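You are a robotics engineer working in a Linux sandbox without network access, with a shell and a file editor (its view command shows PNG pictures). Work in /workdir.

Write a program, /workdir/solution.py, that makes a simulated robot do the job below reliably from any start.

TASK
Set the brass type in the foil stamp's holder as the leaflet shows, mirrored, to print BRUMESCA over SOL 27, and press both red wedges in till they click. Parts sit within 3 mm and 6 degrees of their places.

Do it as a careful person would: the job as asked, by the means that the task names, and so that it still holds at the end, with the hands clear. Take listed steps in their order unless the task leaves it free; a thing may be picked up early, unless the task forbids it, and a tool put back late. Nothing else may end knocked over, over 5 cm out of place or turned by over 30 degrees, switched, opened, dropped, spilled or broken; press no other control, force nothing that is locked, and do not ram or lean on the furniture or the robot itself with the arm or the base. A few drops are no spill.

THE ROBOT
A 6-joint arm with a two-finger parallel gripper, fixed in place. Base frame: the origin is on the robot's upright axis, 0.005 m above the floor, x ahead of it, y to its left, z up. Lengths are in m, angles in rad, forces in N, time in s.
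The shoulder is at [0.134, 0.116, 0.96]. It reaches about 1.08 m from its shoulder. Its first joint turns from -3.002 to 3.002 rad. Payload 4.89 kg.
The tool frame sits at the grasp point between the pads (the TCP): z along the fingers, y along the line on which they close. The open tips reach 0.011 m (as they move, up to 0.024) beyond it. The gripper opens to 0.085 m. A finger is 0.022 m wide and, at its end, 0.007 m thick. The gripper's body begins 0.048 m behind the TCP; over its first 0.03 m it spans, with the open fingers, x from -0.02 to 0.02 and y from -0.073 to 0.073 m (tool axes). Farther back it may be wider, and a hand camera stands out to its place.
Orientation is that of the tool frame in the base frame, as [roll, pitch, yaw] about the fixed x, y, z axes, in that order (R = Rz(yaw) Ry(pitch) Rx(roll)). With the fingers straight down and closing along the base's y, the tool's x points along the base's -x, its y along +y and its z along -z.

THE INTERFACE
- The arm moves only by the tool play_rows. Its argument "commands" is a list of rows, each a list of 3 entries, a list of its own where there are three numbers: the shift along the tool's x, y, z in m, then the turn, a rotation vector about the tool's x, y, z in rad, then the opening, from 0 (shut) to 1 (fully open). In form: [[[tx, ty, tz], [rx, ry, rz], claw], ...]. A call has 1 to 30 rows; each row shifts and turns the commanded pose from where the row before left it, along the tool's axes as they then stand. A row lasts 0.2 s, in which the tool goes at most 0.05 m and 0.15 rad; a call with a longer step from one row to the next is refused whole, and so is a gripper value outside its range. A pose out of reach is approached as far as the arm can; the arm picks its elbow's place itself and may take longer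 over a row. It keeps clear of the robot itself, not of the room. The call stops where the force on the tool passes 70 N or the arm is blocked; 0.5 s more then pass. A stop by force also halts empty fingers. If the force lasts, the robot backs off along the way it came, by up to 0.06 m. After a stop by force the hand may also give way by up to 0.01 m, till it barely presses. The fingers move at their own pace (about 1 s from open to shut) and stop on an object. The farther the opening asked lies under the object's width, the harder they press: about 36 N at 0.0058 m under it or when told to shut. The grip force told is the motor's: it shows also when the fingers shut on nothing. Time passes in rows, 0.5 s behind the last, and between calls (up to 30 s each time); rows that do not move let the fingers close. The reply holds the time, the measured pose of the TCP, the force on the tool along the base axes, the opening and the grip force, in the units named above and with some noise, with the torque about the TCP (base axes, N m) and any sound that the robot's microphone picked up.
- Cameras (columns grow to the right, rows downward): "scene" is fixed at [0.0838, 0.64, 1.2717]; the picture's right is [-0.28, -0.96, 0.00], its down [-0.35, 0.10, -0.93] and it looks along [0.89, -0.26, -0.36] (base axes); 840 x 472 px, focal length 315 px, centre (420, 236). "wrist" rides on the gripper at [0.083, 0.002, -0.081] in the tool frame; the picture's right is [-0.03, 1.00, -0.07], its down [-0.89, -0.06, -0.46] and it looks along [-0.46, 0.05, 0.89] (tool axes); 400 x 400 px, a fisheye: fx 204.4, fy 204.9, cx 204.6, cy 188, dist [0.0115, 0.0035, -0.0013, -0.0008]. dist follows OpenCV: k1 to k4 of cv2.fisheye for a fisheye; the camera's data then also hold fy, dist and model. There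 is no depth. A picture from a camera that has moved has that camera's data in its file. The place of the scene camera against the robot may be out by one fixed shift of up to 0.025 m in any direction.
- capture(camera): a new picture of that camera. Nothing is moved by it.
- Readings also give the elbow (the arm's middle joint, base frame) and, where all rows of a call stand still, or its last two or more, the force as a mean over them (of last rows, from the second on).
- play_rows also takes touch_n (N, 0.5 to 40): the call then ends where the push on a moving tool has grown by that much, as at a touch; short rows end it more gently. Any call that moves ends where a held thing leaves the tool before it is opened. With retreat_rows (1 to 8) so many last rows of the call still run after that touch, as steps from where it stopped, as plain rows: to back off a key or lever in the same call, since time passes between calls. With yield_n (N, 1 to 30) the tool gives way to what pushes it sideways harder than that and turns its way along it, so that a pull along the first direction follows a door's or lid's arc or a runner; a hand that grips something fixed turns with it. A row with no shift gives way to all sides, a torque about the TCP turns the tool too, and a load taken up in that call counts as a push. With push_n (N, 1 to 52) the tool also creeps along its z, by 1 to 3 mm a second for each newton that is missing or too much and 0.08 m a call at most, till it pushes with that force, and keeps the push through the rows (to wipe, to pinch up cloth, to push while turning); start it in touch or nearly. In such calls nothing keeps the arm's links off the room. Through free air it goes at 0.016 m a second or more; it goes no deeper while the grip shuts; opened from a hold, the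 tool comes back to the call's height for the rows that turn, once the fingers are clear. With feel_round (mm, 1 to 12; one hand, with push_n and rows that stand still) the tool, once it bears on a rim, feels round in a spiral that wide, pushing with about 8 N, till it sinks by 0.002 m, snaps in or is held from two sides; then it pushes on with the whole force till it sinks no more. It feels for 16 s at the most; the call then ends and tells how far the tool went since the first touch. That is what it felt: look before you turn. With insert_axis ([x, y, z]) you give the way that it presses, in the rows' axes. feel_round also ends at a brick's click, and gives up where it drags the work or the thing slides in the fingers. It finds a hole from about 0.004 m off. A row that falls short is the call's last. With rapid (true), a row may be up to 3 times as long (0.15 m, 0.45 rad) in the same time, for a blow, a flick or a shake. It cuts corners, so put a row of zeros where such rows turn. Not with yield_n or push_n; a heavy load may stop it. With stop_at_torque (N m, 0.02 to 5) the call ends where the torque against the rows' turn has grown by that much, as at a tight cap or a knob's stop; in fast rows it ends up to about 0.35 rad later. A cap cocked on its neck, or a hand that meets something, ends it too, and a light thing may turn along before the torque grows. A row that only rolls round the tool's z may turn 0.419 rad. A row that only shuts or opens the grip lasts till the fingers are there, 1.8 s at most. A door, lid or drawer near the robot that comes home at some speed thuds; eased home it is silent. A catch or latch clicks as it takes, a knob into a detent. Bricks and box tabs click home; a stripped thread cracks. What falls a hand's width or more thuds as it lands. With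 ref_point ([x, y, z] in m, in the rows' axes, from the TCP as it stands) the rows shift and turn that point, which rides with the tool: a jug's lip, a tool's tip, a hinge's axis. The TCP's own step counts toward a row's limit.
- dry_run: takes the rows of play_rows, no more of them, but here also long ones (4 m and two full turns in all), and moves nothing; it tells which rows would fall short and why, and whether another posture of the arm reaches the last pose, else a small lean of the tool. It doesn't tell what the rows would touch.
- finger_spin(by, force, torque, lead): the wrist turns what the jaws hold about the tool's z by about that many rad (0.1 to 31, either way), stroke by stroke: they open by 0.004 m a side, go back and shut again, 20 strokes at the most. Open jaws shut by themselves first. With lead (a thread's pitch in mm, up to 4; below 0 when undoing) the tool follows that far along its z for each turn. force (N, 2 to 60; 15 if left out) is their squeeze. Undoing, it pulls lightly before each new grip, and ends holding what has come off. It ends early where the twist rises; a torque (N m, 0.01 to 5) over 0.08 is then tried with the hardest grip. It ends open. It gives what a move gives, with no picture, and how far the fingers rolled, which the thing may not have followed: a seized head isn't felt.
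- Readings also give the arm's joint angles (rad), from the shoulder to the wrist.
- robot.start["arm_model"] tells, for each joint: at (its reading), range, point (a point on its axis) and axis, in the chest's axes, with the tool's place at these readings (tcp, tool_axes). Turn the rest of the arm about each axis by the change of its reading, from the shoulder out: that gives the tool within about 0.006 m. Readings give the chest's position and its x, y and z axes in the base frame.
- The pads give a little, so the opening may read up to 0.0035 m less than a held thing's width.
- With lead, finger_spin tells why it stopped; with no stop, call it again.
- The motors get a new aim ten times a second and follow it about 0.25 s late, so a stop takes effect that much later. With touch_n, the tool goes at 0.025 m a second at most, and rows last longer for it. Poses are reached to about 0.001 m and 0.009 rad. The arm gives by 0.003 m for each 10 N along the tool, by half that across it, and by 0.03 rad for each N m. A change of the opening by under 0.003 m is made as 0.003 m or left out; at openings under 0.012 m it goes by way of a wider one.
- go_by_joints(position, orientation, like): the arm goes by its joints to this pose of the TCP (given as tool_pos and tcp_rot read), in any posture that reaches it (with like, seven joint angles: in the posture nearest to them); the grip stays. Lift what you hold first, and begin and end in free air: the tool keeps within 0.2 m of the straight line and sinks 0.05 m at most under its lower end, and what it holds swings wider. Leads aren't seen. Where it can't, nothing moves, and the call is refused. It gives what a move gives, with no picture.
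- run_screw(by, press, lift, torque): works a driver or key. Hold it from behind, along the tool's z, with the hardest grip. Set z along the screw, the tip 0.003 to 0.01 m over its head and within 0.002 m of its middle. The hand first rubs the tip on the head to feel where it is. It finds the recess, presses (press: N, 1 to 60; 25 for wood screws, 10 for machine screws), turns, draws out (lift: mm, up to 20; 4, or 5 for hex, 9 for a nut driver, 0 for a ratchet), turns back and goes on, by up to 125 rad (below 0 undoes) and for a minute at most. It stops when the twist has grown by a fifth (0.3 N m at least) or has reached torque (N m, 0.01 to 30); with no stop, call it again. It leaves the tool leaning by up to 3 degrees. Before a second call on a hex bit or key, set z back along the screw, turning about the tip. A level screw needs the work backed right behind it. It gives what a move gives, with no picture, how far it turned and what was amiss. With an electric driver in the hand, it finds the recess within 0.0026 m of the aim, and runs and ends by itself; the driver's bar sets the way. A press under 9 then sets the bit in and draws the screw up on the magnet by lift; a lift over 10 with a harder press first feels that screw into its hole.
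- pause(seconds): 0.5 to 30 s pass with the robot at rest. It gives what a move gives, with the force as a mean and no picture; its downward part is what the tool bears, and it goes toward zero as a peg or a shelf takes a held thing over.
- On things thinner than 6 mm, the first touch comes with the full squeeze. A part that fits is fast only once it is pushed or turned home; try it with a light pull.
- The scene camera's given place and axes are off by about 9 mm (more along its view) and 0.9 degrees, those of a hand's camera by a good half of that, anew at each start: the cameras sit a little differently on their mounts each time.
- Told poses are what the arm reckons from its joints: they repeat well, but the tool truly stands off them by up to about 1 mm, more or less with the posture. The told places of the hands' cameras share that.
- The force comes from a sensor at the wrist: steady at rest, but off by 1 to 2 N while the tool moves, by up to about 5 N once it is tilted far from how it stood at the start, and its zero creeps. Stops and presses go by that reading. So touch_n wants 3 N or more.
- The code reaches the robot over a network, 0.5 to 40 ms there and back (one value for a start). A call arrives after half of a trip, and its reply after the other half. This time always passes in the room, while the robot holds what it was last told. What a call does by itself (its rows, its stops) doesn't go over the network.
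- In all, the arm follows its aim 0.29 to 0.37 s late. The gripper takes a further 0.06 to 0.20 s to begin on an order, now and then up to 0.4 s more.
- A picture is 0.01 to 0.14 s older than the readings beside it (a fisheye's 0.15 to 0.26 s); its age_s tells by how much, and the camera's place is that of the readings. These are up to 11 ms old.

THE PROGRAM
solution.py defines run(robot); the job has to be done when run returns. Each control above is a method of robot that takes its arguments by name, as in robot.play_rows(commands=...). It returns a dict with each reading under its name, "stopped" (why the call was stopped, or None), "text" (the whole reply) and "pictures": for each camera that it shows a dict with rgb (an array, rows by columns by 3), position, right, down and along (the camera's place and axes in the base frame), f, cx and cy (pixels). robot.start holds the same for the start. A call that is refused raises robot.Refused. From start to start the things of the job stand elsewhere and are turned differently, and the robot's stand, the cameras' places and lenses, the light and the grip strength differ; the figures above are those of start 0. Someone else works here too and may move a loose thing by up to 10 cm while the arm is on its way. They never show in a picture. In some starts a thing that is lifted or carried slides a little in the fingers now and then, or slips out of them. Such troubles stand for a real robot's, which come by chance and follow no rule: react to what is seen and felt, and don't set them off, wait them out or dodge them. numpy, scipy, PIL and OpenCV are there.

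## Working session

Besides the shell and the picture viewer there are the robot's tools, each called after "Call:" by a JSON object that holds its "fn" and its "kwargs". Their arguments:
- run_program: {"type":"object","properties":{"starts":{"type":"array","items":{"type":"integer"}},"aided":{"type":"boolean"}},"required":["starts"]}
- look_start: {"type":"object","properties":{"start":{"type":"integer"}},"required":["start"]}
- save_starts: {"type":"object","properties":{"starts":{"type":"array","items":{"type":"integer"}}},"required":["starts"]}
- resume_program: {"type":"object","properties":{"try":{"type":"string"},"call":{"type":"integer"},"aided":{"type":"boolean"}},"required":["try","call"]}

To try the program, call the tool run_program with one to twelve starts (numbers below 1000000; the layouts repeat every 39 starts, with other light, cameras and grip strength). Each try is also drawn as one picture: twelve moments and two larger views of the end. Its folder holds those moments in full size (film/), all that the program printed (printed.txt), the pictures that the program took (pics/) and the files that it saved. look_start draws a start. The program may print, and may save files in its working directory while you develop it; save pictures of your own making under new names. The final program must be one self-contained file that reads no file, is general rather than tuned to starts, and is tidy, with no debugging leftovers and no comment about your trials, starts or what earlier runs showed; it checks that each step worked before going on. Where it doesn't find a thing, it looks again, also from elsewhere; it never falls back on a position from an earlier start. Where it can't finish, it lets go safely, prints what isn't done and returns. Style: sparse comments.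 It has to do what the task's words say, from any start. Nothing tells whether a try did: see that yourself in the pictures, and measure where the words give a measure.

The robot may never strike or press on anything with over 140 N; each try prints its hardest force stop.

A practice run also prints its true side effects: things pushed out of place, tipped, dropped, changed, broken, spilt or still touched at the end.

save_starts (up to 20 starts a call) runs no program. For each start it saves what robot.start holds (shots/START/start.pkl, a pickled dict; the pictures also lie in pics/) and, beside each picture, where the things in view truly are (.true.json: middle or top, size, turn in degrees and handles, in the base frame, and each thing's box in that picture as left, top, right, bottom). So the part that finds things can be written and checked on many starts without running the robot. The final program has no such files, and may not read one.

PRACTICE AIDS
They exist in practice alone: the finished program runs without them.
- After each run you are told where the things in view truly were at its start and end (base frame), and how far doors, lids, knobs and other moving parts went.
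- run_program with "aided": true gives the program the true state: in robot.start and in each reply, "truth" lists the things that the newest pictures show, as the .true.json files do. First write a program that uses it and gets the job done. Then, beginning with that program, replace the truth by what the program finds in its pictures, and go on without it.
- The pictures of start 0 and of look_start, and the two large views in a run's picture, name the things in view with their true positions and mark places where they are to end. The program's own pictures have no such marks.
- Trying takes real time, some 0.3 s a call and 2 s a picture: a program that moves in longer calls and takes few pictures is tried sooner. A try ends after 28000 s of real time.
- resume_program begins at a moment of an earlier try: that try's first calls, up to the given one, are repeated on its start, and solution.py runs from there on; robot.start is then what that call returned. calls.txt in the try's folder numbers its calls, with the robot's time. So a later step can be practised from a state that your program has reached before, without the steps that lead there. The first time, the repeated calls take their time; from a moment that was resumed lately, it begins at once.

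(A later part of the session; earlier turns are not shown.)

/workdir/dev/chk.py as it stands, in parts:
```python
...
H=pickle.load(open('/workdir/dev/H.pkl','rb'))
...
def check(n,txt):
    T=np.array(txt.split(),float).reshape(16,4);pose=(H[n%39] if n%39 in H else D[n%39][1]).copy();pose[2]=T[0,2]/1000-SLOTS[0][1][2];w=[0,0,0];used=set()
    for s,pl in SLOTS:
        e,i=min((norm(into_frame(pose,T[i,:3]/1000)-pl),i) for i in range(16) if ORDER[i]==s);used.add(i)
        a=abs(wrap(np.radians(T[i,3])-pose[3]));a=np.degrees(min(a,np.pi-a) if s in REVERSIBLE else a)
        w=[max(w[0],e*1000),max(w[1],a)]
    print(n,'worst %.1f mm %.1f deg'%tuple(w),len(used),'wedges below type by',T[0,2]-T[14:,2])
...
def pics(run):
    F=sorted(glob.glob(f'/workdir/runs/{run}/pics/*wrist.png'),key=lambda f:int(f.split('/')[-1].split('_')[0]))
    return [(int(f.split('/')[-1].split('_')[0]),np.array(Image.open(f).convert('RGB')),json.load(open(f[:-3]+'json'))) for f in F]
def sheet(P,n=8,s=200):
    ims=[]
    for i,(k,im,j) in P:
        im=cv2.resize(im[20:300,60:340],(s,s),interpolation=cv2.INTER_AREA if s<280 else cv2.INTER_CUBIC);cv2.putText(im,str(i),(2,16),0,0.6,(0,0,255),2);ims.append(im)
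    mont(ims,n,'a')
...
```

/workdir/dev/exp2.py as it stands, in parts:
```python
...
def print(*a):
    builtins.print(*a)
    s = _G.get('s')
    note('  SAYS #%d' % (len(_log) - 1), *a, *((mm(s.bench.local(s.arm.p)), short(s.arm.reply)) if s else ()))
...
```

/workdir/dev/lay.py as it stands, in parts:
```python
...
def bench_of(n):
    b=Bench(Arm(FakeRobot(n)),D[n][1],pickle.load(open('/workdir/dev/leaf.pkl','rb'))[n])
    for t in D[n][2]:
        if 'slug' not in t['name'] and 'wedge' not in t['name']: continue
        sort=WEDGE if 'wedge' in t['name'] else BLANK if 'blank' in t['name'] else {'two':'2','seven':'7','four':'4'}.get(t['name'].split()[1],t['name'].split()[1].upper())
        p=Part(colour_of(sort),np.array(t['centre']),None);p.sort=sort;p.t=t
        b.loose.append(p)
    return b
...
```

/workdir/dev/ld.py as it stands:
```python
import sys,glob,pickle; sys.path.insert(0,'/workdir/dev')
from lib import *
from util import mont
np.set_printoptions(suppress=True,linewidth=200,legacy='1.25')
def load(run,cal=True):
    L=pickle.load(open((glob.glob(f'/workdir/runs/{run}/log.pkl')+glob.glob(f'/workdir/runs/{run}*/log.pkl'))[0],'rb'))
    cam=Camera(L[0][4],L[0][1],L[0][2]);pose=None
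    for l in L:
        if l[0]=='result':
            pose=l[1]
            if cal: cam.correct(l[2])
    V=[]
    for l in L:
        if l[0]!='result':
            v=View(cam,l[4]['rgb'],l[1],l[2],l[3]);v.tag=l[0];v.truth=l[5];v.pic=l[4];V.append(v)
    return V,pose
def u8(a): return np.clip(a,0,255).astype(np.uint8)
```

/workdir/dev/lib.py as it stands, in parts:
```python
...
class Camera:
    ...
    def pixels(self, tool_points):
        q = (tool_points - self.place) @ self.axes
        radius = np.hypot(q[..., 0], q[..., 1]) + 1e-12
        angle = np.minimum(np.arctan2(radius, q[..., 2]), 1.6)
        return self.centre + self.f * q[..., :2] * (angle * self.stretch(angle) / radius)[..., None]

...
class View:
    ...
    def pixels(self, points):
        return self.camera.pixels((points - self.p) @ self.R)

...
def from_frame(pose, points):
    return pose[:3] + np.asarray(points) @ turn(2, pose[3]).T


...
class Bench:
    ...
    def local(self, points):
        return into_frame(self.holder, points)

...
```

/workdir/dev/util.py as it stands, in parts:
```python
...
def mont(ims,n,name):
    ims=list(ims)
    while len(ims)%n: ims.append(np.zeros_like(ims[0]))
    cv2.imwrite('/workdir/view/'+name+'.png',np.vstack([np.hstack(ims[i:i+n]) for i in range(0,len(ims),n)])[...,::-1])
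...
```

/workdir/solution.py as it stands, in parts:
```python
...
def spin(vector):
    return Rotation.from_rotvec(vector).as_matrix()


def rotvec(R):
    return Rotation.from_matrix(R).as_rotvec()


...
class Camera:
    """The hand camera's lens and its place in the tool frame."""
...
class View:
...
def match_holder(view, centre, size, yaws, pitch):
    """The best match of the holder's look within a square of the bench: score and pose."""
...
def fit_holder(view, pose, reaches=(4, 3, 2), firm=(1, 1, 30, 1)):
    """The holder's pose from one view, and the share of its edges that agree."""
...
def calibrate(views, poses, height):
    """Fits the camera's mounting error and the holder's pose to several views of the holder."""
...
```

View /workdir/view/a.png

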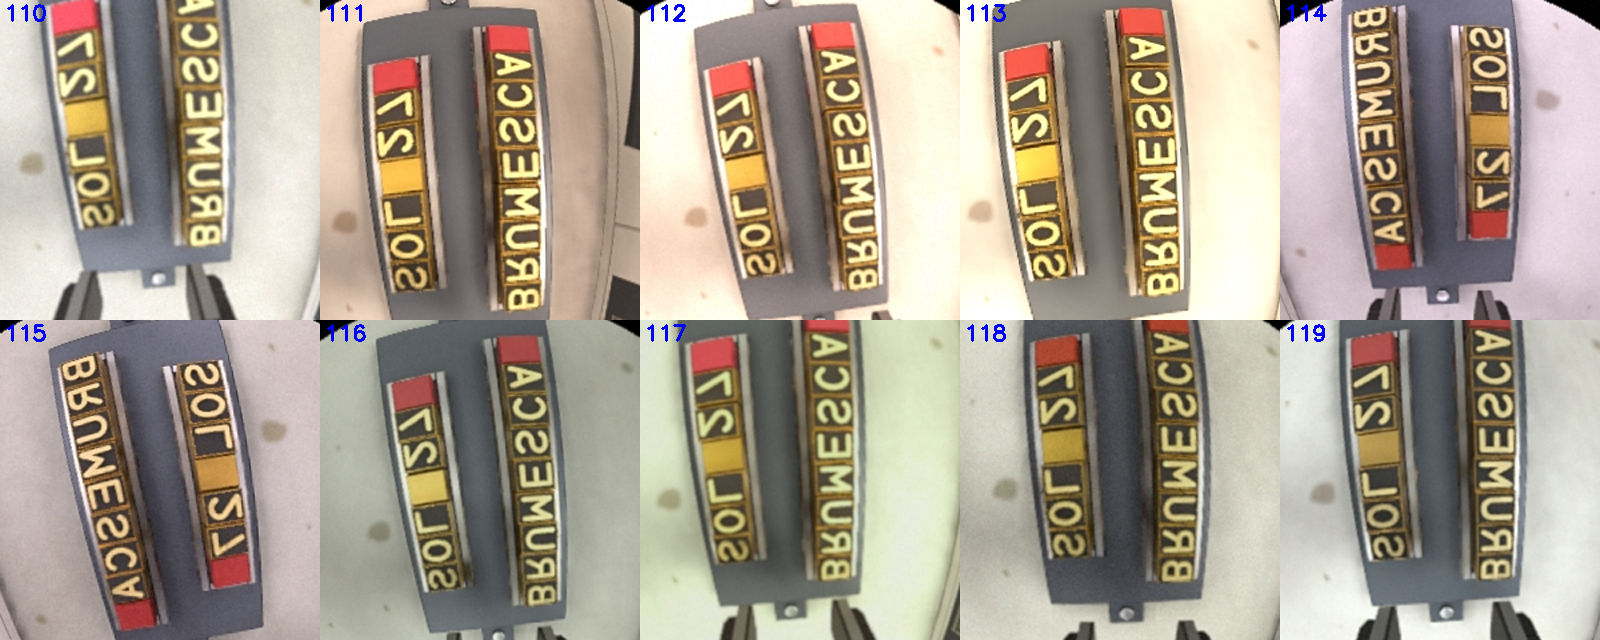

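```bash
cd /workdir/dev; head -30 ../runs/043_start114/calls.txt | cut -c1-110 | grep -n capture; cat ../runs/04[34]_*/printed.txt | sort | uniq -c; ../py - <<'E'
from chk import *
P=pics('043_start114');print([k for k,_,_ in P[:14]], list(P[1][2]))
for k,_,j in P[:13]: print(k,np.round(j['position'],3))
E
```

```text
2:2 2.2 s capture
4:4 6.4 s capture
6:6 13.1 s capture
8:8 15.6 s capture
10:10 17.8 s capture
12:12 21.3 s capture
14:14 23.5 s capture
16:16 28.1 s capture
18:18 30.4 s capture
20:20 32.6 s capture
25:25 45.3 s capture
27:27 48.5 s capture
29:29 51.6 s capture
     10 Both lines are set and locked.
      1 E: it did not lift
      1 M: the fingers did not close on it squarely
      2 O: it has slipped out of the fingers
      1 S: it did not lift
      1 S: it has slipped out of the fingers
      1 U: it has slipped out of the fingers
      1 wedge: it did not lift
      3 wedge: it has slipped out of the fingers
[0, 2, 5, 8, 10, 12, 15, 17, 20, 22, 24, 31, 33, 36] ['position', 'right', 'down', 'along', 'f', 'cx', 'cy', 'fy', 'dist', 'model', 'age_s']
0 [0.373 0.341 1.142]
2 [0.454 0.344 1.066]
5 [0.242 0.491 1.066]
8 [0.572 0.111 1.065]
10 [0.598 0.178 1.03 ]
12 [0.655 0.215 0.938]
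15 [0.711 0.274 0.906]
17 [0.67  0.255 0.887]
20 [0.715 0.156 0.906]
22 [0.674 0.171 0.887]
24 [0.654 0.212 0.876]
31 [ 0.859 -0.089  0.957]
33 [ 0.658 -0.08   0.957]
```

Call:
{"fn": "save_starts", "kwargs": {"starts": [114]}}

```text
shots/114: start.pkl, pics/000_scene.true.json, pics/000_wrist.true.json
```

```bash
cd /workdir/dev; ../py - <<'E'
from chk import *
s=pickle.load(open('/workdir/shots/114/start.pkl','rb'))
cam=Camera(s['pictures']['wrist'],np.array(s['tool_pos']),Rotation.from_euler('xyz',s['tcp_rot']).as_matrix())
V=[]
for k,im,j in pics('043_start114')[5:11]:
    axes=np.column_stack([j['right'],j['down'],j['along']]);R=spin(rotvec(axes@cam.told[1].T));p=np.array(j['position'])-R@cam.told[0]
    V.append(View(cam,im,p,R,0.085))
g=np.array([0.705,0.209,0.749,np.radians(-87)])
poses=[fit_holder(v,match_holder(v,g[:3],0.3,[g[3]],0.0015)[1],(6,4,3,2))[0] for v in V]
pose,m=calibrate(V,poses,0.749);pose,m=calibrate(V,[pose]*6,0.749);print(pose,m)
H[36]=pose
check(114,'737 146 773 -87 735 162 773 -87 734 178 773 -87 733 194 773 -87 733 210 773 -87 682 159 773 -87 730 244 773 -87 729 260 773 -87 732 227 773 -87 680 175 773 93 680 191 773 -87 678 207 770 -87 677 223 773 -87 676 240 773 -87 729 276 771 -87 676 256 771 -87')
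E
cd ..; cmp solution.py dev/final_v2.py && echo same
```

```text
[ 0.70538937  0.20947356  0.74899942 -1.5184752 ] 0.20793630742938352
114 worst 1.4 mm 0.0 deg 16 wedges below type by [2. 2.]
same
```

Call:
{"fn": "run_program", "kwargs": {"starts": [120,121,122,123,124]}}

```text
start 120: the program ran to its end; ended at 838 s after 436 calls; force stops 0; side effects: none; picture: runs/046_start120/film.png
truly, at the start (base frame, m): letter b slug middle [0.594, 0.573, 0.752], turned 148.0 degrees; letter r slug middle [0.598, 0.698, 0.752], turned -59.0 degrees; letter u slug middle [0.366, 0.564, 0.752], turned 149.0 degrees; letter m slug middle [0.717, 0.532, 0.752], turned -67.0 degrees; letter e slug middle [0.335, 0.605, 0.752], turned 21.0 degrees; letter s slug middle [0.568, 0.503, 0.752], turned -167.0 degrees; letter c slug middle [0.264, 0.661, 0.752], turned 152.0 degrees; letter a slug middle [0.319, 0.672, 0.752], turned 88.0 degrees; letter s slug middle [0.447, 0.527, 0.752], turned -162.0 degrees; letter o slug middle [0.442, 0.737, 0.752], turned 161.0 degrees; letter l slug middle [0.081, 0.656, 0.752], turned 131.0 degrees; blank slug middle [0.403, 0.558, 0.749], turned 58.0 degrees; figure two slug middle [0.465, 0.594, 0.752], turned 106.0 degrees; figure seven slug middle [0.668, 0.717, 0.752], turned -91.0 degrees; locking wedge middle [0.764, 0.583, 0.748], turned -162.0 degrees; locking wedge middle [0.535, 0.721, 0.748], turned -139.0 degrees
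truly, at the end (base frame, m): letter b slug middle [0.553, 0.669, 0.764], turned -11.0 degrees; letter r slug middle [0.538, 0.673, 0.764], turned -11.0 degrees; letter u slug middle [0.522, 0.676, 0.764], turned -11.0 degrees; letter m slug middle [0.506, 0.679, 0.764], turned -11.0 degrees; letter e slug middle [0.49, 0.682, 0.764], turned -11.0 degrees; letter s slug middle [0.474, 0.685, 0.764], turned -11.0 degrees; letter c slug middle [0.458, 0.688, 0.764], turned -11.0 degrees; letter a slug middle [0.442, 0.692, 0.764], turned -12.0 degrees; letter s slug middle [0.527, 0.62, 0.764], turned -11.0 degrees; letter o slug middle [0.511, 0.623, 0.764], turned -11.0 degrees; letter l slug middle [0.495, 0.626, 0.764], turned -11.0 degrees; blank slug middle [0.479, 0.629, 0.761], turned 169.0 degrees; figure two slug middle [0.463, 0.632, 0.764], turned -11.0 degrees; figure seven slug middle [0.447, 0.635, 0.764], turned -11.0 degrees; locking wedge middle [0.431, 0.639, 0.763], turned -11.0 degrees; locking wedge middle [0.426, 0.695, 0.763], turned -12.0 degrees
E: it did not lift
Both lines are set and locked.

start 121: the program ran to its end; ended at 852 s after 456 calls; force stops 0; side effects: none; picture: runs/046_start121/film.png
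truly, at the start (base frame, m): letter b slug middle [0.709, -0.147, 0.76], turned 140.0 degrees; letter r slug middle [0.906, -0.003, 0.76], turned 94.0 degrees; letter u slug middle [0.651, 0.315, 0.76], turned 168.0 degrees; letter m slug middle [0.451, 0.333, 0.76], turned -13.0 degrees; letter e slug middle [0.544, 0.062, 0.76], turned -43.0 degrees; letter s slug middle [0.769, 0.009, 0.76], turned 136.0 degrees; letter c slug middle [0.674, 0.279, 0.76], turned 60.0 degrees; letter a slug middle [0.756, -0.102, 0.76], turned 2.0 degrees; letter s slug middle [0.325, 0.316, 0.76], turned -75.0 degrees; letter o slug middle [0.536, 0.362, 0.76], turned -149.0 degrees; letter l slug middle [0.438, 0.445, 0.76], turned -100.0 degrees; blank slug middle [0.31, 0.367, 0.757], turned -164.0 degrees; figure two slug middle [0.405, 0.3, 0.76], turned 12.0 degrees; figure seven slug middle [0.685, -0.1, 0.76], turned 89.0 degrees; locking wedge middle [0.775, 0.094, 0.756], turned 76.0 degrees; locking wedge middle [0.453, 0.482, 0.756], turned 58.0 degrees
truly, at the end (base frame, m): letter b slug middle [0.72, 0.146, 0.772], turned -49.0 degrees; letter r slug middle [0.709, 0.158, 0.772], turned -49.0 degrees; letter u slug middle [0.698, 0.17, 0.772], turned -49.0 degrees; letter m slug middle [0.687, 0.182, 0.772], turned -49.0 degrees; letter e slug middle [0.676, 0.195, 0.772], turned -49.0 degrees; letter s slug middle [0.668, 0.122, 0.772], turned -49.0 degrees; letter c slug middle [0.655, 0.219, 0.772], turned -49.0 degrees; letter a slug middle [0.644, 0.231, 0.772], turned -49.0 degrees; letter s slug middle [0.666, 0.207, 0.772], turned -49.0 degrees; letter o slug middle [0.658, 0.135, 0.772], turned -49.0 degrees; letter l slug middle [0.647, 0.146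, 0.772], turned -49.0 degrees; blank slug middle [0.637, 0.159, 0.769], turned -49.0 degrees; figure two slug middle [0.625, 0.171, 0.772], turned -49.0 degrees; figure seven slug middle [0.615, 0.184, 0.772], turned -49.0 degrees; locking wedge middle [0.633, 0.243, 0.77], turned -49.0 degrees; locking wedge middle [0.604, 0.196, 0.77], turned 131.0 degrees
wedge: it did not lift
wedge: it did not lift
wedge: it did not lift
Both lines are set and locked.

start 122: the program ran to its end; ended at 728 s after 384 calls; force stops 0; side effects: none; picture: runs/046_start122/film.png
truly, at the start (base frame, m): letter b slug middle [0.271, 0.432, 0.751], turned 145.0 degrees; letter r slug middle [0.51, 0.47, 0.751], turned -81.0 degrees; letter u slug middle [0.447, 0.388, 0.751], turned 30.0 degrees; letter m slug middle [0.66, 0.475, 0.751], turned 86.0 degrees; letter e slug middle [0.596, 0.512, 0.751], turned 83.0 degrees; letter s slug middle [0.264, 0.607, 0.751], turned 4.0 degrees; letter c slug middle [0.572, 0.465, 0.751], turned 82.0 degrees; letter a slug middle [0.663, 0.696, 0.751], turned 168.0 degrees; letter s slug middle [0.194, 0.621, 0.751], turned 168.0 degrees; letter o slug middle [0.463, 0.435, 0.751], turned -163.0 degrees; letter l slug middle [0.155, 0.702, 0.751], turned -71.0 degrees; blank slug middle [0.172, 0.509, 0.748], turned 146.0 degrees; figure two slug middle [0.38, 0.393, 0.751], turned 174.0 degrees; figure seven slug middle [0.728, 0.411, 0.751], turned -85.0 degrees; locking wedge middle [0.718, 0.493, 0.747], turned 76.0 degrees; locking wedge middle [0.452, 0.479, 0.747], turned 122.0 degrees
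truly, at the end (base frame, m): letter b slug middle [0.527, 0.586, 0.763], turned -10.0 degrees; letter r slug middle [0.511, 0.589, 0.763], turned -9.0 degrees; letter u slug middle [0.495, 0.591, 0.763], turned -10.0 degrees; letter m slug middle [0.479, 0.595, 0.763], turned -10.0 degrees; letter e slug middle [0.463, 0.597, 0.763], turned -10.0 degrees; letter s slug middle [0.502, 0.536, 0.763], turned 170.0 degrees; letter c slug middle [0.431, 0.603, 0.763], turned -9.0 degrees; letter a slug middle [0.415, 0.605, 0.763], turned -9.0 degrees; letter s slug middle [0.447, 0.6, 0.763], turned -10.0 degrees; letter o slug middle [0.486, 0.538, 0.763], turned -10.0 degrees; letter l slug middle [0.47, 0.541, 0.763], turned -10.0 degrees; blank slug middle [0.454, 0.545, 0.76], turned 170.0 degrees; figure two slug middle [0.437, 0.547, 0.763], turned -9.0 degrees; figure seven slug middle [0.422, 0.55, 0.763], turned -10.0 degrees; locking wedge middle [0.405, 0.552, 0.762], turned -9.0 degrees; locking wedge middle [0.399, 0.608, 0.762], turned -10.0 degrees
Both lines are set and locked.

start 123: the program ran to its end; ended at 792 s after 425 calls; force stops 0; side effects: none; picture: runs/046_start123/film.png
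truly, at the start (base frame, m): letter b slug middle [0.731, 0.007, 0.749], turned -9.0 degrees; letter r slug middle [0.619, -0.276, 0.749], turned 97.0 degrees; letter u slug middle [0.802, -0.755, 0.749], turned -79.0 degrees; letter m slug middle [0.672, -0.363, 0.749], turned 14.0 degrees; letter e slug middle [0.611, -0.325, 0.749], turned -164.0 degrees; letter s slug middle [0.573, -0.342, 0.749], turned 49.0 degrees; letter c slug middle [0.699, -0.304, 0.749], turned -179.0 degrees; letter a slug middle [0.559, -0.513, 0.749], turned -130.0 degrees; letter s slug middle [0.672, -0.589, 0.749], turned -100.0 degrees; letter o slug middle [0.57, -0.429, 0.749], turned -114.0 degrees; letter l slug middle [0.868, -0.635, 0.749], turned -127.0 degrees; blank slug middle [0.643, -0.443, 0.746], turned 13.0 degrees; figure two slug middle [0.851, -0.109, 0.749], turned -73.0 degrees; figure seven slug middle [0.643, -0.082, 0.749], turned 8.0 degrees; locking wedge middle [0.603, -0.092, 0.745], turned 149.0 degrees; locking wedge middle [0.805, -0.581, 0.745], turned 82.0 degrees
truly, at the end (base frame, m): letter b slug middle [0.778, -0.427, 0.761], turned -96.0 degrees; letter r slug middle [0.779, -0.411, 0.761], turned -96.0 degrees; letter u slug middle [0.78, -0.395, 0.761], turned -96.0 degrees; letter m slug middle [0.783, -0.379, 0.761], turned -96.0 degrees; letter e slug middle [0.784, -0.362, 0.761], turned -96.0 degrees; letter s slug middle [0.786, -0.345, 0.761], turned -96.0 degrees; letter c slug middle [0.788, -0.329, 0.761], turned -96.0 degrees; letter a slug middle [0.79, -0.313, 0.761], turned -96.0 degrees; letter s slug middle [0.726, -0.405, 0.761], turned 84.0 degrees; letter o slug middle [0.727, -0.389, 0.761], turned 84.0 degrees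; letter l slug middle [0.728, -0.373, 0.761], turned -96.0 degrees; blank slug middle [0.73, -0.357, 0.758], turned 84.0 degrees; figure two slug middle [0.732, -0.34, 0.761], turned -96.0 degrees; figure seven slug middle [0.733, -0.324, 0.761], turned -96.0 degrees; locking wedge middle [0.736, -0.308, 0.76], turned -96.0 degrees; locking wedge middle [0.791, -0.297, 0.76], turned -96.0 degrees
Both lines are set and locked.

start 124: the program ran to its end; ended at 873 s after 459 calls; force stops 0; side effects: none; picture: runs/046_start124/film.png
truly, at the start (base frame, m): letter b slug middle [0.797, 0.301, 0.761], turned 94.0 degrees; letter r slug middle [0.534, 0.321, 0.761], turned 92.0 degrees; letter u slug middle [0.557, 0.454, 0.761], turned -25.0 degrees; letter m slug middle [0.475, 0.538, 0.761], turned -16.0 degrees; letter e slug middle [0.522, 0.195, 0.761], turned 77.0 degrees; letter s slug middle [0.933, 0.115, 0.761], turned -38.0 degrees; letter c slug middle [0.556, 0.276, 0.761], turned -144.0 degrees; letter a slug middle [0.543, 0.541, 0.761], turned -47.0 degrees; letter s slug middle [0.835, 0.194, 0.761], turned 156.0 degrees; letter o slug middle [0.81, 0.149, 0.761], turned 27.0 degrees; letter l slug middle [0.741, 0.172, 0.761], turned 76.0 degrees; blank slug middle [0.778, 0.121, 0.758], turned 101.0 degrees; figure two slug middle [0.501, 0.367, 0.761], turned -174.0 degrees; figure seven slug middle [0.692, 0.143, 0.761], turned 17.0 degrees; locking wedge middle [0.635, 0.265, 0.757], turned 173.0 degrees; locking wedge middle [0.767, 0.34, 0.757], turned -78.0 degrees
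truly, at the end (base frame, m): letter b slug middle [0.773, 0.275, 0.773], turned -37.0 degrees; letter r slug middle [0.76, 0.284, 0.773], turned -38.0 degrees; letter u slug middle [0.747, 0.294, 0.773], turned -38.0 degrees; letter m slug middle [0.734, 0.304, 0.773], turned -38.0 degrees; letter e slug middle [0.722, 0.314, 0.773], turned -38.0 degrees; letter s slug middle [0.727, 0.241, 0.773], turned 143.0 degrees; letter c slug middle [0.696, 0.333, 0.773], turned -37.0 degrees; letter a slug middle [0.683, 0.344, 0.773], turned -38.0 degrees; letter s slug middle [0.709, 0.323, 0.773], turned -38.0 degrees; letter o slug middle [0.714, 0.251, 0.773], turned 143.0 degrees; letter l slug middle [0.701, 0.26, 0.773], turned -38.0 degrees; blank slug middle [0.689, 0.27, 0.77], turned -38.0 degrees; figure two slug middle [0.676, 0.28, 0.773], turned -38.0 degrees; figure seven slug middle [0.663, 0.291, 0.773], turned -37.0 degrees; locking wedge middle [0.67, 0.353, 0.771], turned -38.0 degrees; locking wedge middle [0.65, 0.301, 0.771], turned -37.0 degrees
A: it did not lift
A: the fingers did not close on it squarely
7: it has slipped out of the fingers
Both lines are set and locked.
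```

Call:
{"fn": "run_program", "kwargs": {"starts": [130,131,132,133,134]}}

```text
start 130: the program ran to its end; ended at 699 s after 381 calls; force stops 0; side effects: none; picture: runs/047_start130/film.png
truly, at the start (base frame, m): letter b slug middle [0.399, 0.601, 0.745], turned 10.0 degrees; letter r slug middle [0.644, 0.747, 0.745], turned -21.0 degrees; letter u slug middle [0.302, 0.796, 0.745], turned -144.0 degrees; letter m slug middle [0.251, 0.632, 0.745], turned -96.0 degrees; letter e slug middle [0.378, 0.562, 0.745], turned -62.0 degrees; letter s slug middle [0.348, 0.781, 0.745], turned 21.0 degrees; letter c slug middle [0.66, 0.589, 0.745], turned -26.0 degrees; letter a slug middle [0.526, 0.709, 0.745], turned 26.0 degrees; letter s slug middle [0.345, 0.614, 0.745], turned -91.0 degrees; letter o slug middle [0.243, 0.563, 0.745], turned -161.0 degrees; letter l slug middle [0.516, 0.543, 0.745], turned 44.0 degrees; blank slug middle [0.076, 0.638, 0.742], turned 10.0 degrees; figure two slug middle [0.224, 0.702, 0.745], turned -179.0 degrees; figure seven slug middle [0.218, 0.754, 0.745], turned -140.0 degrees; locking wedge middle [0.639, 0.463, 0.741], turned -173.0 degrees; locking wedge middle [0.471, 0.594, 0.741], turned 97.0 degrees
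truly, at the end (base frame, m): letter b slug middle [0.454, 0.708, 0.757], turned -8.0 degrees; letter r slug middle [0.438, 0.711, 0.757], turned -9.0 degrees; letter u slug middle [0.422, 0.713, 0.757], turned -9.0 degrees; letter m slug middle [0.407, 0.715, 0.757], turned -9.0 degrees; letter e slug middle [0.391, 0.717, 0.757], turned -9.0 degrees; letter s slug middle [0.43, 0.657, 0.757], turned 172.0 degrees; letter c slug middle [0.357, 0.722, 0.757], turned -9.0 degrees; letter a slug middle [0.342, 0.725, 0.757], turned -9.0 degrees; letter s slug middle [0.374, 0.721, 0.757], turned -8.0 degrees; letter o slug middle [0.414, 0.66, 0.757], turned -8.0 degrees; letter l slug middle [0.398, 0.662, 0.757], turned -8.0 degrees; blank slug middle [0.382, 0.664, 0.754], turned 171.0 degrees; figure two slug middle [0.365, 0.667, 0.757], turned -9.0 degrees; figure seven slug middle [0.349, 0.669, 0.757], turned -9.0 degrees; locking wedge middle [0.333, 0.672, 0.755], turned -9.0 degrees; locking wedge middle [0.325, 0.727, 0.755], turned -8.0 degrees
Both lines are set and locked.

start 131: the program ran to its end; ended at 739 s after 396 calls; force stops 0; side effects: none; picture: runs/047_start131/film.png
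truly, at the start (base frame, m): letter b slug middle [0.588, -0.342, 0.755], turned 21.0 degrees; letter r slug middle [0.737, -0.321, 0.755], turned 19.0 degrees; letter u slug middle [0.639, -0.062, 0.755], turned -112.0 degrees; letter m slug middle [0.712, -0.002, 0.755], turned 108.0 degrees; letter e slug middle [0.514, -0.231, 0.755], turned -76.0 degrees; letter s slug middle [0.556, -0.471, 0.755], turned -130.0 degrees; letter c slug middle [0.53, 0.012, 0.755], turned 52.0 degrees; letter a slug middle [0.505, -0.188, 0.755], turned -32.0 degrees; letter s slug middle [0.582, 0.121, 0.755], turned -150.0 degrees; letter o slug middle [0.816, -0.561, 0.755], turned 76.0 degrees; letter l slug middle [0.622, -0.549, 0.755], turned 50.0 degrees; blank slug middle [0.505, -0.055, 0.752], turned -150.0 degrees; figure two slug middle [0.58, -0.097, 0.755], turned 94.0 degrees; figure seven slug middle [0.615, -0.183, 0.755], turned 156.0 degrees; locking wedge middle [0.691, -0.391, 0.751], turned -29.0 degrees; locking wedge middle [0.586, 0.017, 0.751], turned -52.0 degrees
truly, at the end (base frame, m): letter b slug middle [0.72, -0.273, 0.767], turned -83.0 degrees; letter r slug middle [0.718, -0.257, 0.767], turned -83.0 degrees; letter u slug middle [0.715, -0.241, 0.767], turned -83.0 degrees; letter m slug middle [0.713, -0.226, 0.767], turned -83.0 degrees; letter e slug middle [0.712, -0.21, 0.767], turned -83.0 degrees; letter s slug middle [0.664, -0.264, 0.767], turned 97.0 degrees; letter c slug middle [0.707, -0.176, 0.767], turned -83.0 degrees; letter a slug middle [0.706, -0.16, 0.767], turned -82.0 degrees; letter s slug middle [0.71, -0.192, 0.767], turned -83.0 degrees; letter o slug middle [0.662, -0.248, 0.767], turned -82.0 degrees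; letter l slug middle [0.66, -0.232, 0.767], turned -82.0 degrees; blank slug middle [0.658, -0.216, 0.764], turned -83.0 degrees; figure two slug middle [0.656, -0.2, 0.767], turned -83.0 degrees; figure seven slug middle [0.654, -0.184, 0.767], turned -83.0 degrees; locking wedge middle [0.703, -0.144, 0.766], turned -82.0 degrees; locking wedge middle [0.652, -0.167, 0.766], turned -83.0 degrees
Both lines are set and locked.

start 132: the program ran to its end; ended at 924 s after 495 calls; force stops 0; side effects: none; picture: runs/047_start132/film.png
truly, at the start (base frame, m): letter b slug middle [0.616, 0.369, 0.759], turned 62.0 degrees; letter r slug middle [0.763, 0.465, 0.759], turned 138.0 degrees; letter u slug middle [0.561, 0.566, 0.759], turned 45.0 degrees; letter m slug middle [0.479, 0.408, 0.759], turned -22.0 degrees; letter e slug middle [0.231, 0.578, 0.759], turned 151.0 degrees; letter s slug middle [0.19, 0.571, 0.759], turned 67.0 degrees; letter c slug middle [0.115, 0.443, 0.759], turned 115.0 degrees; letter a slug middle [0.426, 0.458, 0.759], turned -66.0 degrees; letter s slug middle [0.389, 0.407, 0.759], turned 144.0 degrees; letter o slug middle [0.335, 0.365, 0.759], turned 147.0 degrees; letter l slug middle [0.415, 0.609, 0.759], turned 60.0 degrees; blank slug middle [0.237, 0.395, 0.757], turned 33.0 degrees; figure two slug middle [0.071, 0.643, 0.759], turned 110.0 degrees; figure seven slug middle [0.334, 0.485, 0.759], turned -12.0 degrees; locking wedge middle [0.042, 0.682, 0.755], turned -114.0 degrees; locking wedge middle [0.135, 0.527, 0.755], turned 23.0 degrees
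truly, at the end (base frame, m): letter b slug middle [0.461, 0.545, 0.771], turned -13.0 degrees; letter r slug middle [0.446, 0.55, 0.771], turned -13.0 degrees; letter u slug middle [0.43, 0.553, 0.771], turned -13.0 degrees; letter m slug middle [0.414, 0.556, 0.771], turned -14.0 degrees; letter e slug middle [0.399, 0.561, 0.771], turned -13.0 degrees; letter s slug middle [0.433, 0.497, 0.771], turned 167.0 degrees; letter c slug middle [0.367, 0.567, 0.771], turned -14.0 degrees; letter a slug middle [0.351, 0.571, 0.771], turned -14.0 degrees; letter s slug middle [0.383, 0.564, 0.771], turned -13.0 degrees; letter o slug middle [0.418, 0.501, 0.771], turned -13.0 degrees; letter l slug middle [0.402, 0.504, 0.771], turned -13.0 degrees; blank slug middle [0.387, 0.508, 0.769], turned 166.0 degrees; figure two slug middle [0.37, 0.511, 0.771], turned -14.0 degrees; figure seven slug middle [0.354, 0.515, 0.771], turned -14.0 degrees; locking wedge middle [0.338, 0.519, 0.77], turned 166.0 degrees; locking wedge middle [0.335, 0.575, 0.77], turned -14.0 degrees
M: it did not lift
7: it did not lift
Both lines are set and locked.

start 133: the program ran to its end; ended at 255 s after 108 calls; force stops 0; side effects: none; picture: runs/047_start133/film.png
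truly, at the start (base frame, m): letter b slug middle [0.781, 0.672, 0.744], turned -121.0 degrees; letter r slug middle [0.583, 0.424, 0.744], turned -49.0 degrees; letter u slug middle [0.442, 0.455, 0.744], turned 102.0 degrees; letter m slug middle [0.633, 0.377, 0.744], turned -60.0 degrees; letter e slug middle [0.497, 0.603, 0.744], turned 168.0 degrees; letter s slug middle [0.421, 0.413, 0.744], turned 109.0 degrees; letter c slug middle [0.52, 0.447, 0.744], turned 109.0 degrees; letter a slug middle [0.312, 0.501, 0.744], turned 53.0 degrees; letter s slug middle [0.74, 0.455, 0.744], turned -2.0 degrees; letter o slug middle [0.25, 0.56, 0.744], turned -117.0 degrees; letter l slug middle [0.546, 0.389, 0.744], turned -2.0 degrees; blank slug middle [0.558, 0.595, 0.741], turned 116.0 degrees; figure two slug middle [0.274, 0.406, 0.744], turned 43.0 degrees; figure seven slug middle [0.686, 0.584, 0.744], turned 98.0 degrees; locking wedge middle [0.197, 0.474, 0.74], turned 163.0 degrees; locking wedge middle [0.208, 0.615, 0.74], turned 76.0 degrees
truly, at the end (base frame, m): letter b slug middle [0.852, 0.754, 0.744], turned -101.0 degrees; letter r slug middle [0.583, 0.424, 0.744], turned -49.0 degrees; letter u slug middle [0.442, 0.455, 0.744], turned 102.0 degrees; letter m slug middle [0.633, 0.377, 0.744], turned -60.0 degrees; letter e slug middle [0.497, 0.603, 0.744], turned 168.0 degrees; letter s slug middle [0.421, 0.413, 0.744], turned 109.0 degrees; letter c slug middle [0.52, 0.447, 0.744], turned 109.0 degrees; letter a slug middle [0.312, 0.501, 0.744], turned 53.0 degrees; letter s slug middle [0.74, 0.455, 0.744], turned -2.0 degrees; letter o slug middle [0.25, 0.56, 0.744], turned -117.0 degrees; letter l slug middle [0.546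, 0.389, 0.744], turned -2.0 degrees; blank slug middle [0.558, 0.595, 0.741], turned 116.0 degrees; figure two slug middle [0.274, 0.406, 0.744], turned 43.0 degrees; figure seven slug middle [0.686, 0.584, 0.744], turned 98.0 degrees; locking wedge middle [0.197, 0.474, 0.74], turned 163.0 degrees; locking wedge middle [0.208, 0.615, 0.74], turned 76.0 degrees
B: it is no longer where it was seen
B: the fingers did not close on it squarely
B: the hand cannot get at it
B: the hand cannot get at it
B: the hand cannot get at it
B: the hand cannot get at it
B: the hand cannot get at it
B: the hand cannot get at it
B: the hand cannot get at it
B: the hand cannot get at it
B: the hand cannot get at it
B: the hand cannot get at it
Not done: the hand cannot get at it.
Still to set: B, R, U, M, E, S, C, A, wedge, S, O, L, blank, 2, 7, wedge
Wedges still to press: 2

start 134: the program ran to its end; ended at 953 s after 503 calls; force stops 0; side effects: none; picture: runs/047_start134/film.png
truly, at the start (base frame, m): letter b slug middle [0.693, -0.606, 0.754], turned 6.0 degrees; letter r slug middle [0.636, -0.666, 0.754], turned 74.0 degrees; letter u slug middle [0.768, -0.231, 0.754], turned -179.0 degrees; letter m slug middle [0.6, -0.373, 0.754], turned 137.0 degrees; letter e slug middle [0.725, -0.7, 0.754], turned -126.0 degrees; letter s slug middle [0.875, -0.069, 0.754], turned -102.0 degrees; letter c slug middle [0.759, -0.067, 0.754], turned 109.0 degrees; letter a slug middle [0.63, -0.407, 0.754], turned -169.0 degrees; letter s slug middle [0.709, -0.196, 0.754], turned -75.0 degrees; letter o slug middle [0.646, -0.563, 0.754], turned 163.0 degrees; letter l slug middle [0.822, -0.586, 0.754], turned 127.0 degrees; blank slug middle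 [0.674, -0.499, 0.751], turned -153.0 degrees; figure two slug middle [0.6, -0.536, 0.754], turned 49.0 degrees; figure seven slug middle [0.69, -0.241, 0.754], turned 120.0 degrees; locking wedge middle [0.567, -0.476, 0.75], turned -117.0 degrees; locking wedge middle [0.828, -0.506, 0.75], turned 16.0 degrees
truly, at the end (base frame, m): letter b slug middle [0.784, -0.48, 0.766], turned -95.0 degrees; letter r slug middle [0.785, -0.464, 0.766], turned -95.0 degrees; letter u slug middle [0.787, -0.448, 0.766], turned -95.0 degrees; letter m slug middle [0.788, -0.432, 0.766], turned -95.0 degrees; letter e slug middle [0.789, -0.416, 0.766], turned -95.0 degrees; letter s slug middle [0.731, -0.46, 0.766], turned 85.0 degrees; letter c slug middle [0.792, -0.383, 0.766], turned -95.0 degrees; letter a slug middle [0.793, -0.367, 0.766], turned -95.0 degrees; letter s slug middle [0.791, -0.4, 0.766], turned 85.0 degrees; letter o slug middle [0.733, -0.444, 0.766], turned -95.0 degrees; letter l slug middle [0.734, -0.428, 0.766], turned -95.0 degrees; blank slug middle [0.735, -0.411, 0.763], turned 85.0 degrees; figure two slug middle [0.737, -0.394, 0.766], turned -95.0 degrees; figure seven slug middle [0.738, -0.378, 0.766], turned -95.0 degrees; locking wedge middle [0.739, -0.362, 0.765], turned -95.0 degrees; locking wedge middle [0.795, -0.351, 0.765], turned -95.0 degrees
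B: it did not lift
R: the fingers did not close on it squarely
C: it did not lift
Both lines are set and locked.
```

View /workdir/runs/047_start133/film.png

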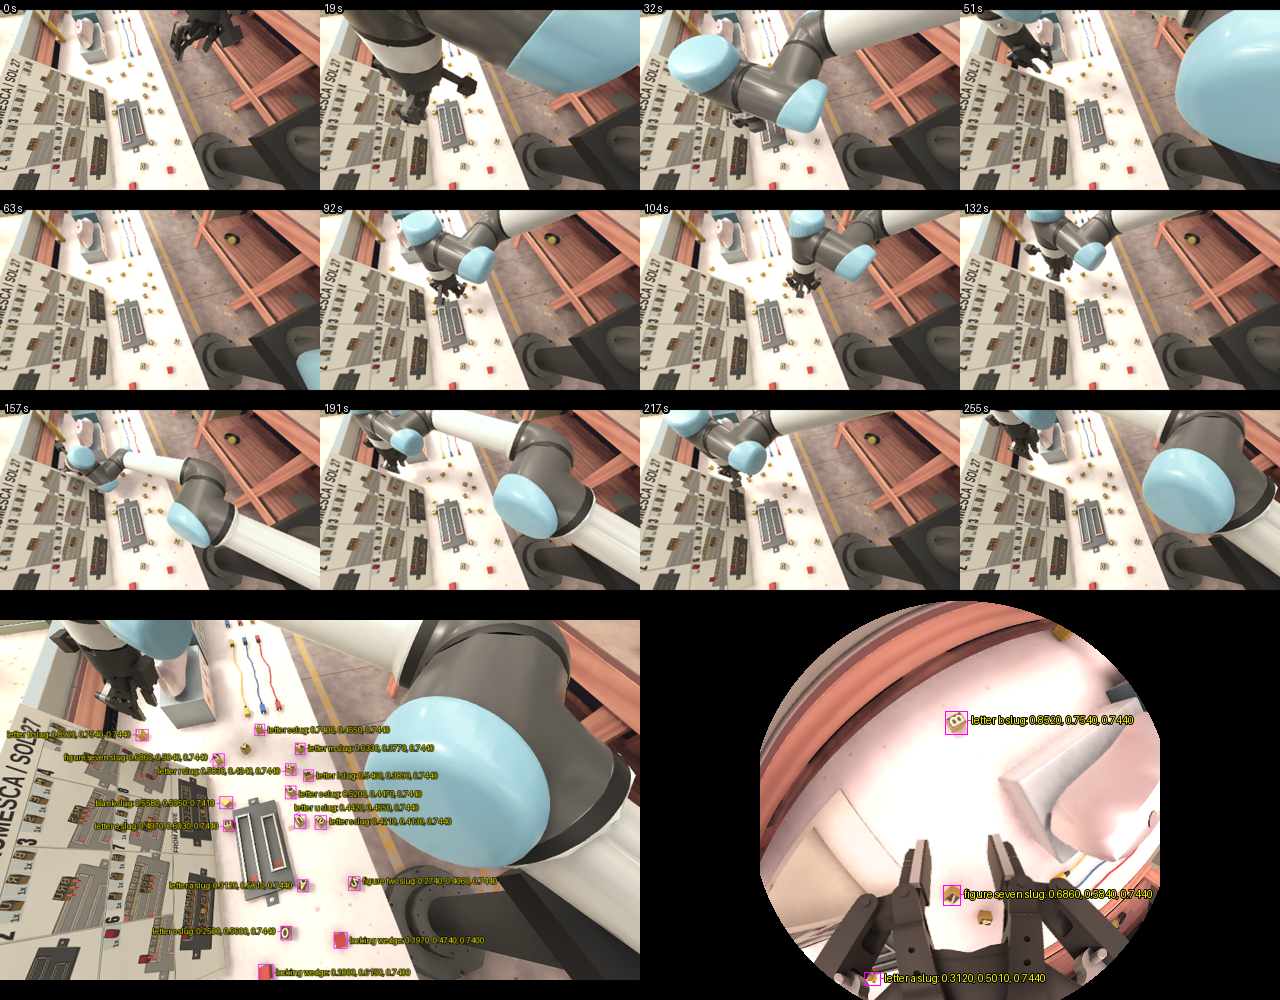

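```bash
cd /workdir/dev; sed -n 34,62p ../runs/047_start133/calls.txt | cut -c1-150; cat feas.py; cat lay.py | head -30
```

```text
34 66.2 s play_rows
35 66.3 s capture
36 74.6 s play_rows
37 79.3 s play_rows
38 79.3 s capture
39 85.2 s play_rows
40 85.2 s capture
41 88.8 s play_rows
42 88.8 s capture
43 91.5 s play_rows
44 91.6 s capture
45 94.3 s play_rows
46 94.4 s capture
47 96.8 s play_rows
48 99.7 s play_rows
49 99.7 s capture
50 101.0 s play_rows
51 104.4 s play_rows
52 104.5 s capture
53 108.9 s play_rows
54 108.9 s capture
55 112.0 s play_rows
56 112.1 s capture
57 115.0 s play_rows
58 115.0 s capture
59 118.0 s play_rows
60 118.0 s capture
61 120.8 s play_rows
62 120.8 s capture
from lay import *
import time
def trypart(b,p):
    t=time.time()
    g=setting_grasp(b,p); kind='set'
    if not g:
        pl=plan_move(b,p,ROOM)
        if not pl:
            if plan_drag(b,p): return 'drag',0,time.time()-t
            pl=plan_move(b,p,-.004)
            if not pl: return 'FAIL',0,time.time()-t
        g=pl[0]; kind='rough' if g.rough else 'move'
    room=room_for(b,g.p,g.R,g.opening,p)
    b.arm.aim_p,b.arm.aim_R=b.point(0,-0.05,0.1),pointing(b.holder[3]-np.pi/2);b.arm.opening=b.arm.width=g.opening
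    try: b.route((above(b,g.p),g.R))
    except Trouble: kind='noroute'
    return kind,room,time.time()-t
if __name__=='__main__':
  C=Counter()
  for n in sorted(D):
    b=bench_of(n)
    for p in b.loose:
        p.R=turn(2,np.radians(p.t['yaw'])+np.pi)@attitudes(WEDGE)[0] if p.t['tilt']>30 else turn(2,np.radians(p.t['yaw']));p.p[2]=b.level+rest_height(p.sort,p.R)
        k,room,t=trypart(b,p);C[k,p.sort==WEDGE]+=1
        if (k not in('set','move') or room<ROOM or t>3) and p.sort not in 'P4': print(n,p.sort,b.local(p.p)[:2].round(3),k,round(room,4),round(t,1),flush=True)
  print(C,[(n,len(bench_of(n).loose)) for n in D if len(bench_of(n).loose)<16])
from ld import *
D={}
for k,v in pickle.load(open('/workdir/dev/layouts.pkl','rb')).items():
    if v and (v[0]%39 not in D or len(v[2])>=len(D[v[0]%39][2])): D[v[0]%39]=v
class FakeRobot:
    def __init__(s,n): s.start=pickle.load(open(f'/workdir/shots/{n}/start.pkl','rb'))
def bench_of(n):
    b=Bench(Arm(FakeRobot(n)),D[n][1],pickle.load(open('/workdir/dev/leaf.pkl','rb'))[n])
    for t in D[n][2]:
        if 'slug' not in t['name'] and 'wedge' not in t['name']: continue
        sort=WEDGE if 'wedge' in t['name'] else BLANK if 'blank' in t['name'] else {'two':'2','seven':'7','four':'4'}.get(t['name'].split()[1],t['name'].split()[1].upper())
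        p=Part(colour_of(sort),np.array(t['centre']),None);p.sort=sort;p.t=t
        b.loose.append(p)
    return b
if __name__=='__main__':
    img=np.full((640,1100,3),255,np.uint8)
    def px(q): return int(550+q[0]*1000),int(380-q[1]*1000)
    cv2.rectangle(img,px((-.1,-.05)),px((.1,.05)),(0,0,0),1)
    cv2.rectangle(img,px((-.21,.1275)),px((.21,.33)),(0,0,0),1)
    cv2.rectangle(img,px((.401,.06)),px((.6,.33)),(0,0,0),1)
    for n in sorted(D):
        b=bench_of(n)
        print(n,b.local(b.arm.shoulder)[:2].round(2),end=' ')
        for p in b.loose:
            q=b.local(p.p); d=norm((p.p-b.arm.shoulder)[:2])
            cv2.circle(img,px(q),3,(255,0,0) if p.t['tilt']>30 else (0,0,255),-1 if p.sort==WEDGE else 1)
            if q[1]>0.08 or d>0.92 or d<0.42 or q[0]>0.37: cv2.putText(img,f'{n}:{d:.2f}',px(q),0,0.4,(0,0,0))
    mont([img],1,'a')
def runs_by_layout():
    out={}
```

```bash
cd /workdir/dev; cat > s133.py <<'E'
from chk import *
import time
n=133%39
b=bench_of(n);b.holder[2]=b.level=b.leaflet[2]=0.732
for p in b.loose: p.p[2]=0.744
B=[p for p in b.loose if p.sort=='B'][0]
if __name__=='__main__':
    print(n,b.holder,b.local(b.leaflet[:3]),b.arm.shoulder,b.arm.span,b.local(B.p),b.local(np.array([0.852,0.754,0.744])),b.local(b.arm.shoulder))
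    P=pics('047_start133')
    for i,(k,_,j) in enumerate(P):
        if i>15: print(i,k,np.round(b.local(np.array(j['position'])),3),np.round(j['along'],2),end=' | ')
    sheet(list(enumerate(P))[16:40],8,200)
E
../py s133.py; sed -n 63,90p ../runs/047_start133/calls.txt | tr '\n' ';'
```

```text
16 [ 0.42479157  0.55122417  0.732      -0.12929122] [0.0075 0.094  0.    ] [0.0599 0.0002 0.96  ] 0.8169597592858695 [0.33766356 0.1656942  0.012     ] [0.39749859 0.25616391 0.012     ] [-0.29080175 -0.593471    0.228     ]
16 45 [-0.314  0.13   0.226] [-0.44 -0.24 -0.87] | 17 49 [0.338 0.159 0.146] [-0.12 -0.49 -0.86] | 18 52 [0.295 0.067 0.136] [ 0.35  0.64 -0.68] | 19 54 [0.124 0.057 0.147] [ 0.5  -0.03 -0.87] | 20 57 [ 0.028 -0.004  0.147] [ 0.45 -0.23 -0.86] | 21 59 [ 0.192 -0.038  0.147] [ 0.47  0.17 -0.87] | 22 63 [0.127 0.062 0.099] [ 0.62 -0.33 -0.72] | 23 67 [ 0.013 -0.136  0.147] [ 0.44 -0.25 -0.86] | 24 69 [0.317 0.186 0.206] [-0.28 -0.42 -0.87] | 25 72 [ 0.291 -0.014  0.207] [-0.31 -0.39 -0.87] | 26 74 [ 0.102 -0.011  0.207] [-0.2  -0.46 -0.86] | 27 77 [-0.099 -0.009  0.207] [-0.03 -0.5  -0.87] | 28 79 [-0.298 -0.007  0.207] [ 0.18 -0.47 -0.86] | 29 81 [-0.314  0.193  0.206] [ 0.26 -0.43 -0.87] | 30 85 [0.348 0.246 0.18 ] [ 0.04 -0.   -1.  ] | 31 89 [0.375 0.214 0.198] [ 0.26  0.28 -0.92] | 32 98 [0.345 0.245 0.179] [ 0.04 -0.   -1.  ] | 33 101 [0.363 0.224 0.178] [ 0.04 -0.01 -1.  ] | 34 103 [0.356 0.209 0.168] [-0.12 -0.19 -0.97] | 35 106 [0.354 0.225 0.169] [-0.12 -0.19 -0.97] | 36 108 [0.369 0.221 0.179] [ 0.04 -0.   -1.  ] | 37 111 [ 0.326 -0.057  0.147] [-0.36 -0.35 -0.87] | 38 113 [0.128 0.059 0.147] [-0.24 -0.44 -0.87] | 39 115 [ 0.026 -0.004  0.147] [ 0.14 -0.48 -0.87] | 40 117 [ 0.189 -0.039  0.147] [ 0.47  0.17 -0.86] | 41 121 [0.124 0.063 0.098] [ 0.7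  -0.06 -0.71] | 42 124 [0.354 0.24  0.179] [ 0.05  0.   -1.  ] | 43 127 [0.347 0.226 0.168] [-0.12 -0.19 -0.97] | 44 129 [0.367 0.197 0.167] [-0.12 -0.19 -0.97] | 45 131 [0.352 0.241 0.179] [ 0.04 -0.   -1.  ] | 46 134 [0.356 0.209 0.168] [-0.11 -0.2  -0.97] | 63 123.9 s play_rows;64 123.9 s capture;65 131.9 s play_rows;66 134.8 s play_rows;67 134.8 s capture;68 147.4 s play_rows;69 152.5 s play_rows;70 152.5 s capture;71 156.9 s play_rows;72 159.0 s play_rows;73 160.5 s play_rows;74 161.9 s play_rows;75 169.5 s play_rows;76 174.6 s play_rows;77 174.6 s capture;78 180.1 s play_rows;79 180.1 s capture;80 185.8 s play_rows;81 185.8 s capture;82 191.2 s play_rows;83 191.2 s capture;84 197.0 s play_rows;85 197.0 s capture;86 205.5 s play_rows;87 205.5 s capture;88 208.7 s play_rows;89 208.7 s capture;90 211.4 s play_rows;
```

View /workdir/view/a.png

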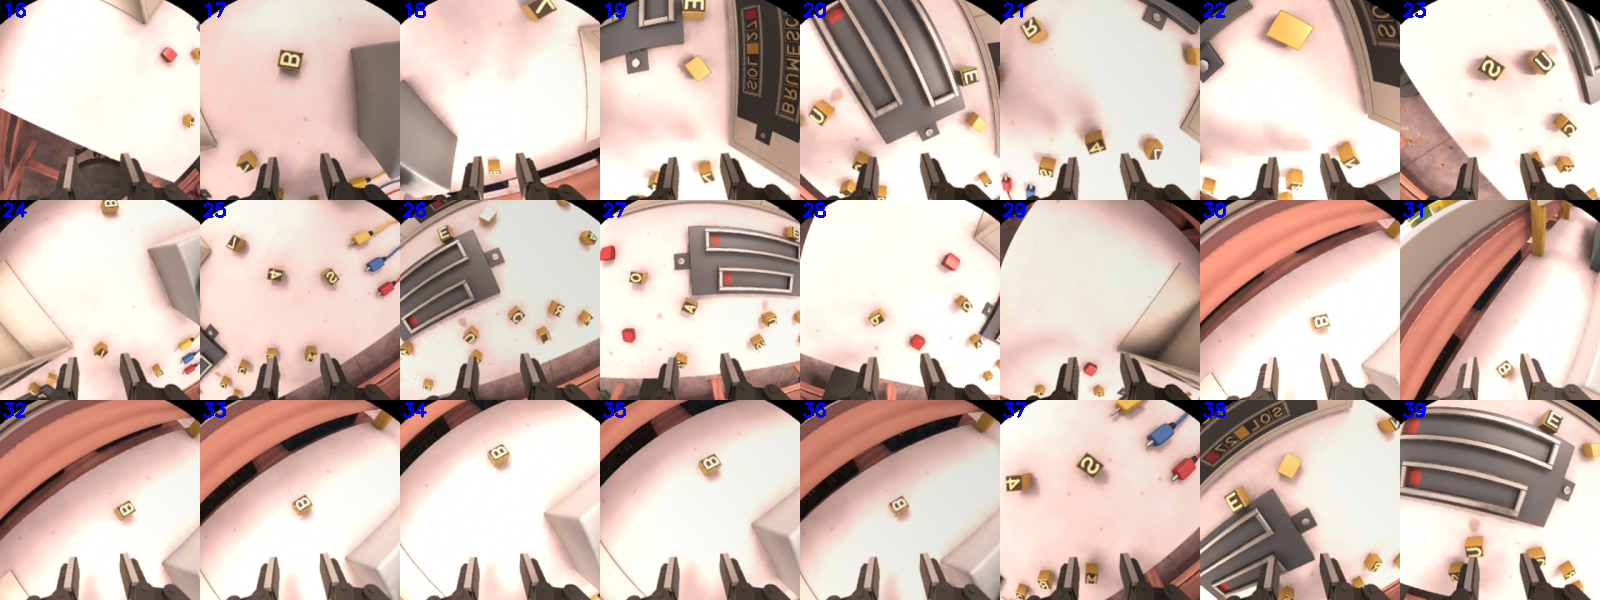

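Call:
{"fn": "save_starts", "kwargs": {"starts": [133]}}

```text
shots/133: start.pkl, pics/000_scene.true.json, pics/000_wrist.true.json
```

```bash
cd /workdir/dev; cat > v133.py <<'E'
from s133 import *
s=pickle.load(open('/workdir/shots/133/start.pkl','rb'))
cam=Camera(s['pictures']['wrist'],np.array(s['tool_pos']),Rotation.from_euler('xyz',s['tcp_rot']).as_matrix())
V=[]
for k,im,j in pics('047_start133'):
    axes=np.column_stack([j['right'],j['down'],j['along']]);R=spin(rotvec(axes@cam.told[1].T));p=np.array(j['position'])-R@cam.told[0]
    V.append(View(cam,im,p,R,0.085 if len(V)<11 else 0.04))
g=b.holder;W=V[5:11]
poses=[fit_holder(v,match_holder(v,g[:3],0.3,[g[3]],0.0015)[1],(6,4,3,2))[0] for v in W]
pose,m=calibrate(W,poses,0.732);pose,m=calibrate(W,[pose]*6,0.732)
def draw(v,boxes,S=1.5):
    im=cv2.resize(v.rgb.astype(np.uint8),None,fx=S,fy=S)
    for (lo,hi),c in zip(boxes,((0,0,255),(0,160,0),(255,0,0),(0,150,200))):
        C=np.array(list(product(*zip(lo,hi))))
        for i,j in product(range(8),repeat=2):
            if i<j and (C[i]!=C[j]).sum()==1:
                cv2.polylines(im,[np.int32(v.pixels(from_frame(pose,np.linspace(C[i],C[j],20)))*S)],False,c,1,cv2.LINE_AA)
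    return im[:int(330*S),int(50*S):]
if __name__=='__main__':
    print(pose,m)
    boxes=[((0.402,0.061,0),(0.7,0.17,0.08)),((0.408,0.082,0.08),(0.7,0.15,0.185)),((0.1,0.32,0),(0.7,0.321,0.001))]
    mont([draw(V[i],boxes) for i in (24,31,34)],3,'a')
E
../py v133.py
```

```text
[ 0.424238    0.55166405  0.73200015 -0.13327958] 0.20566823107459517
```

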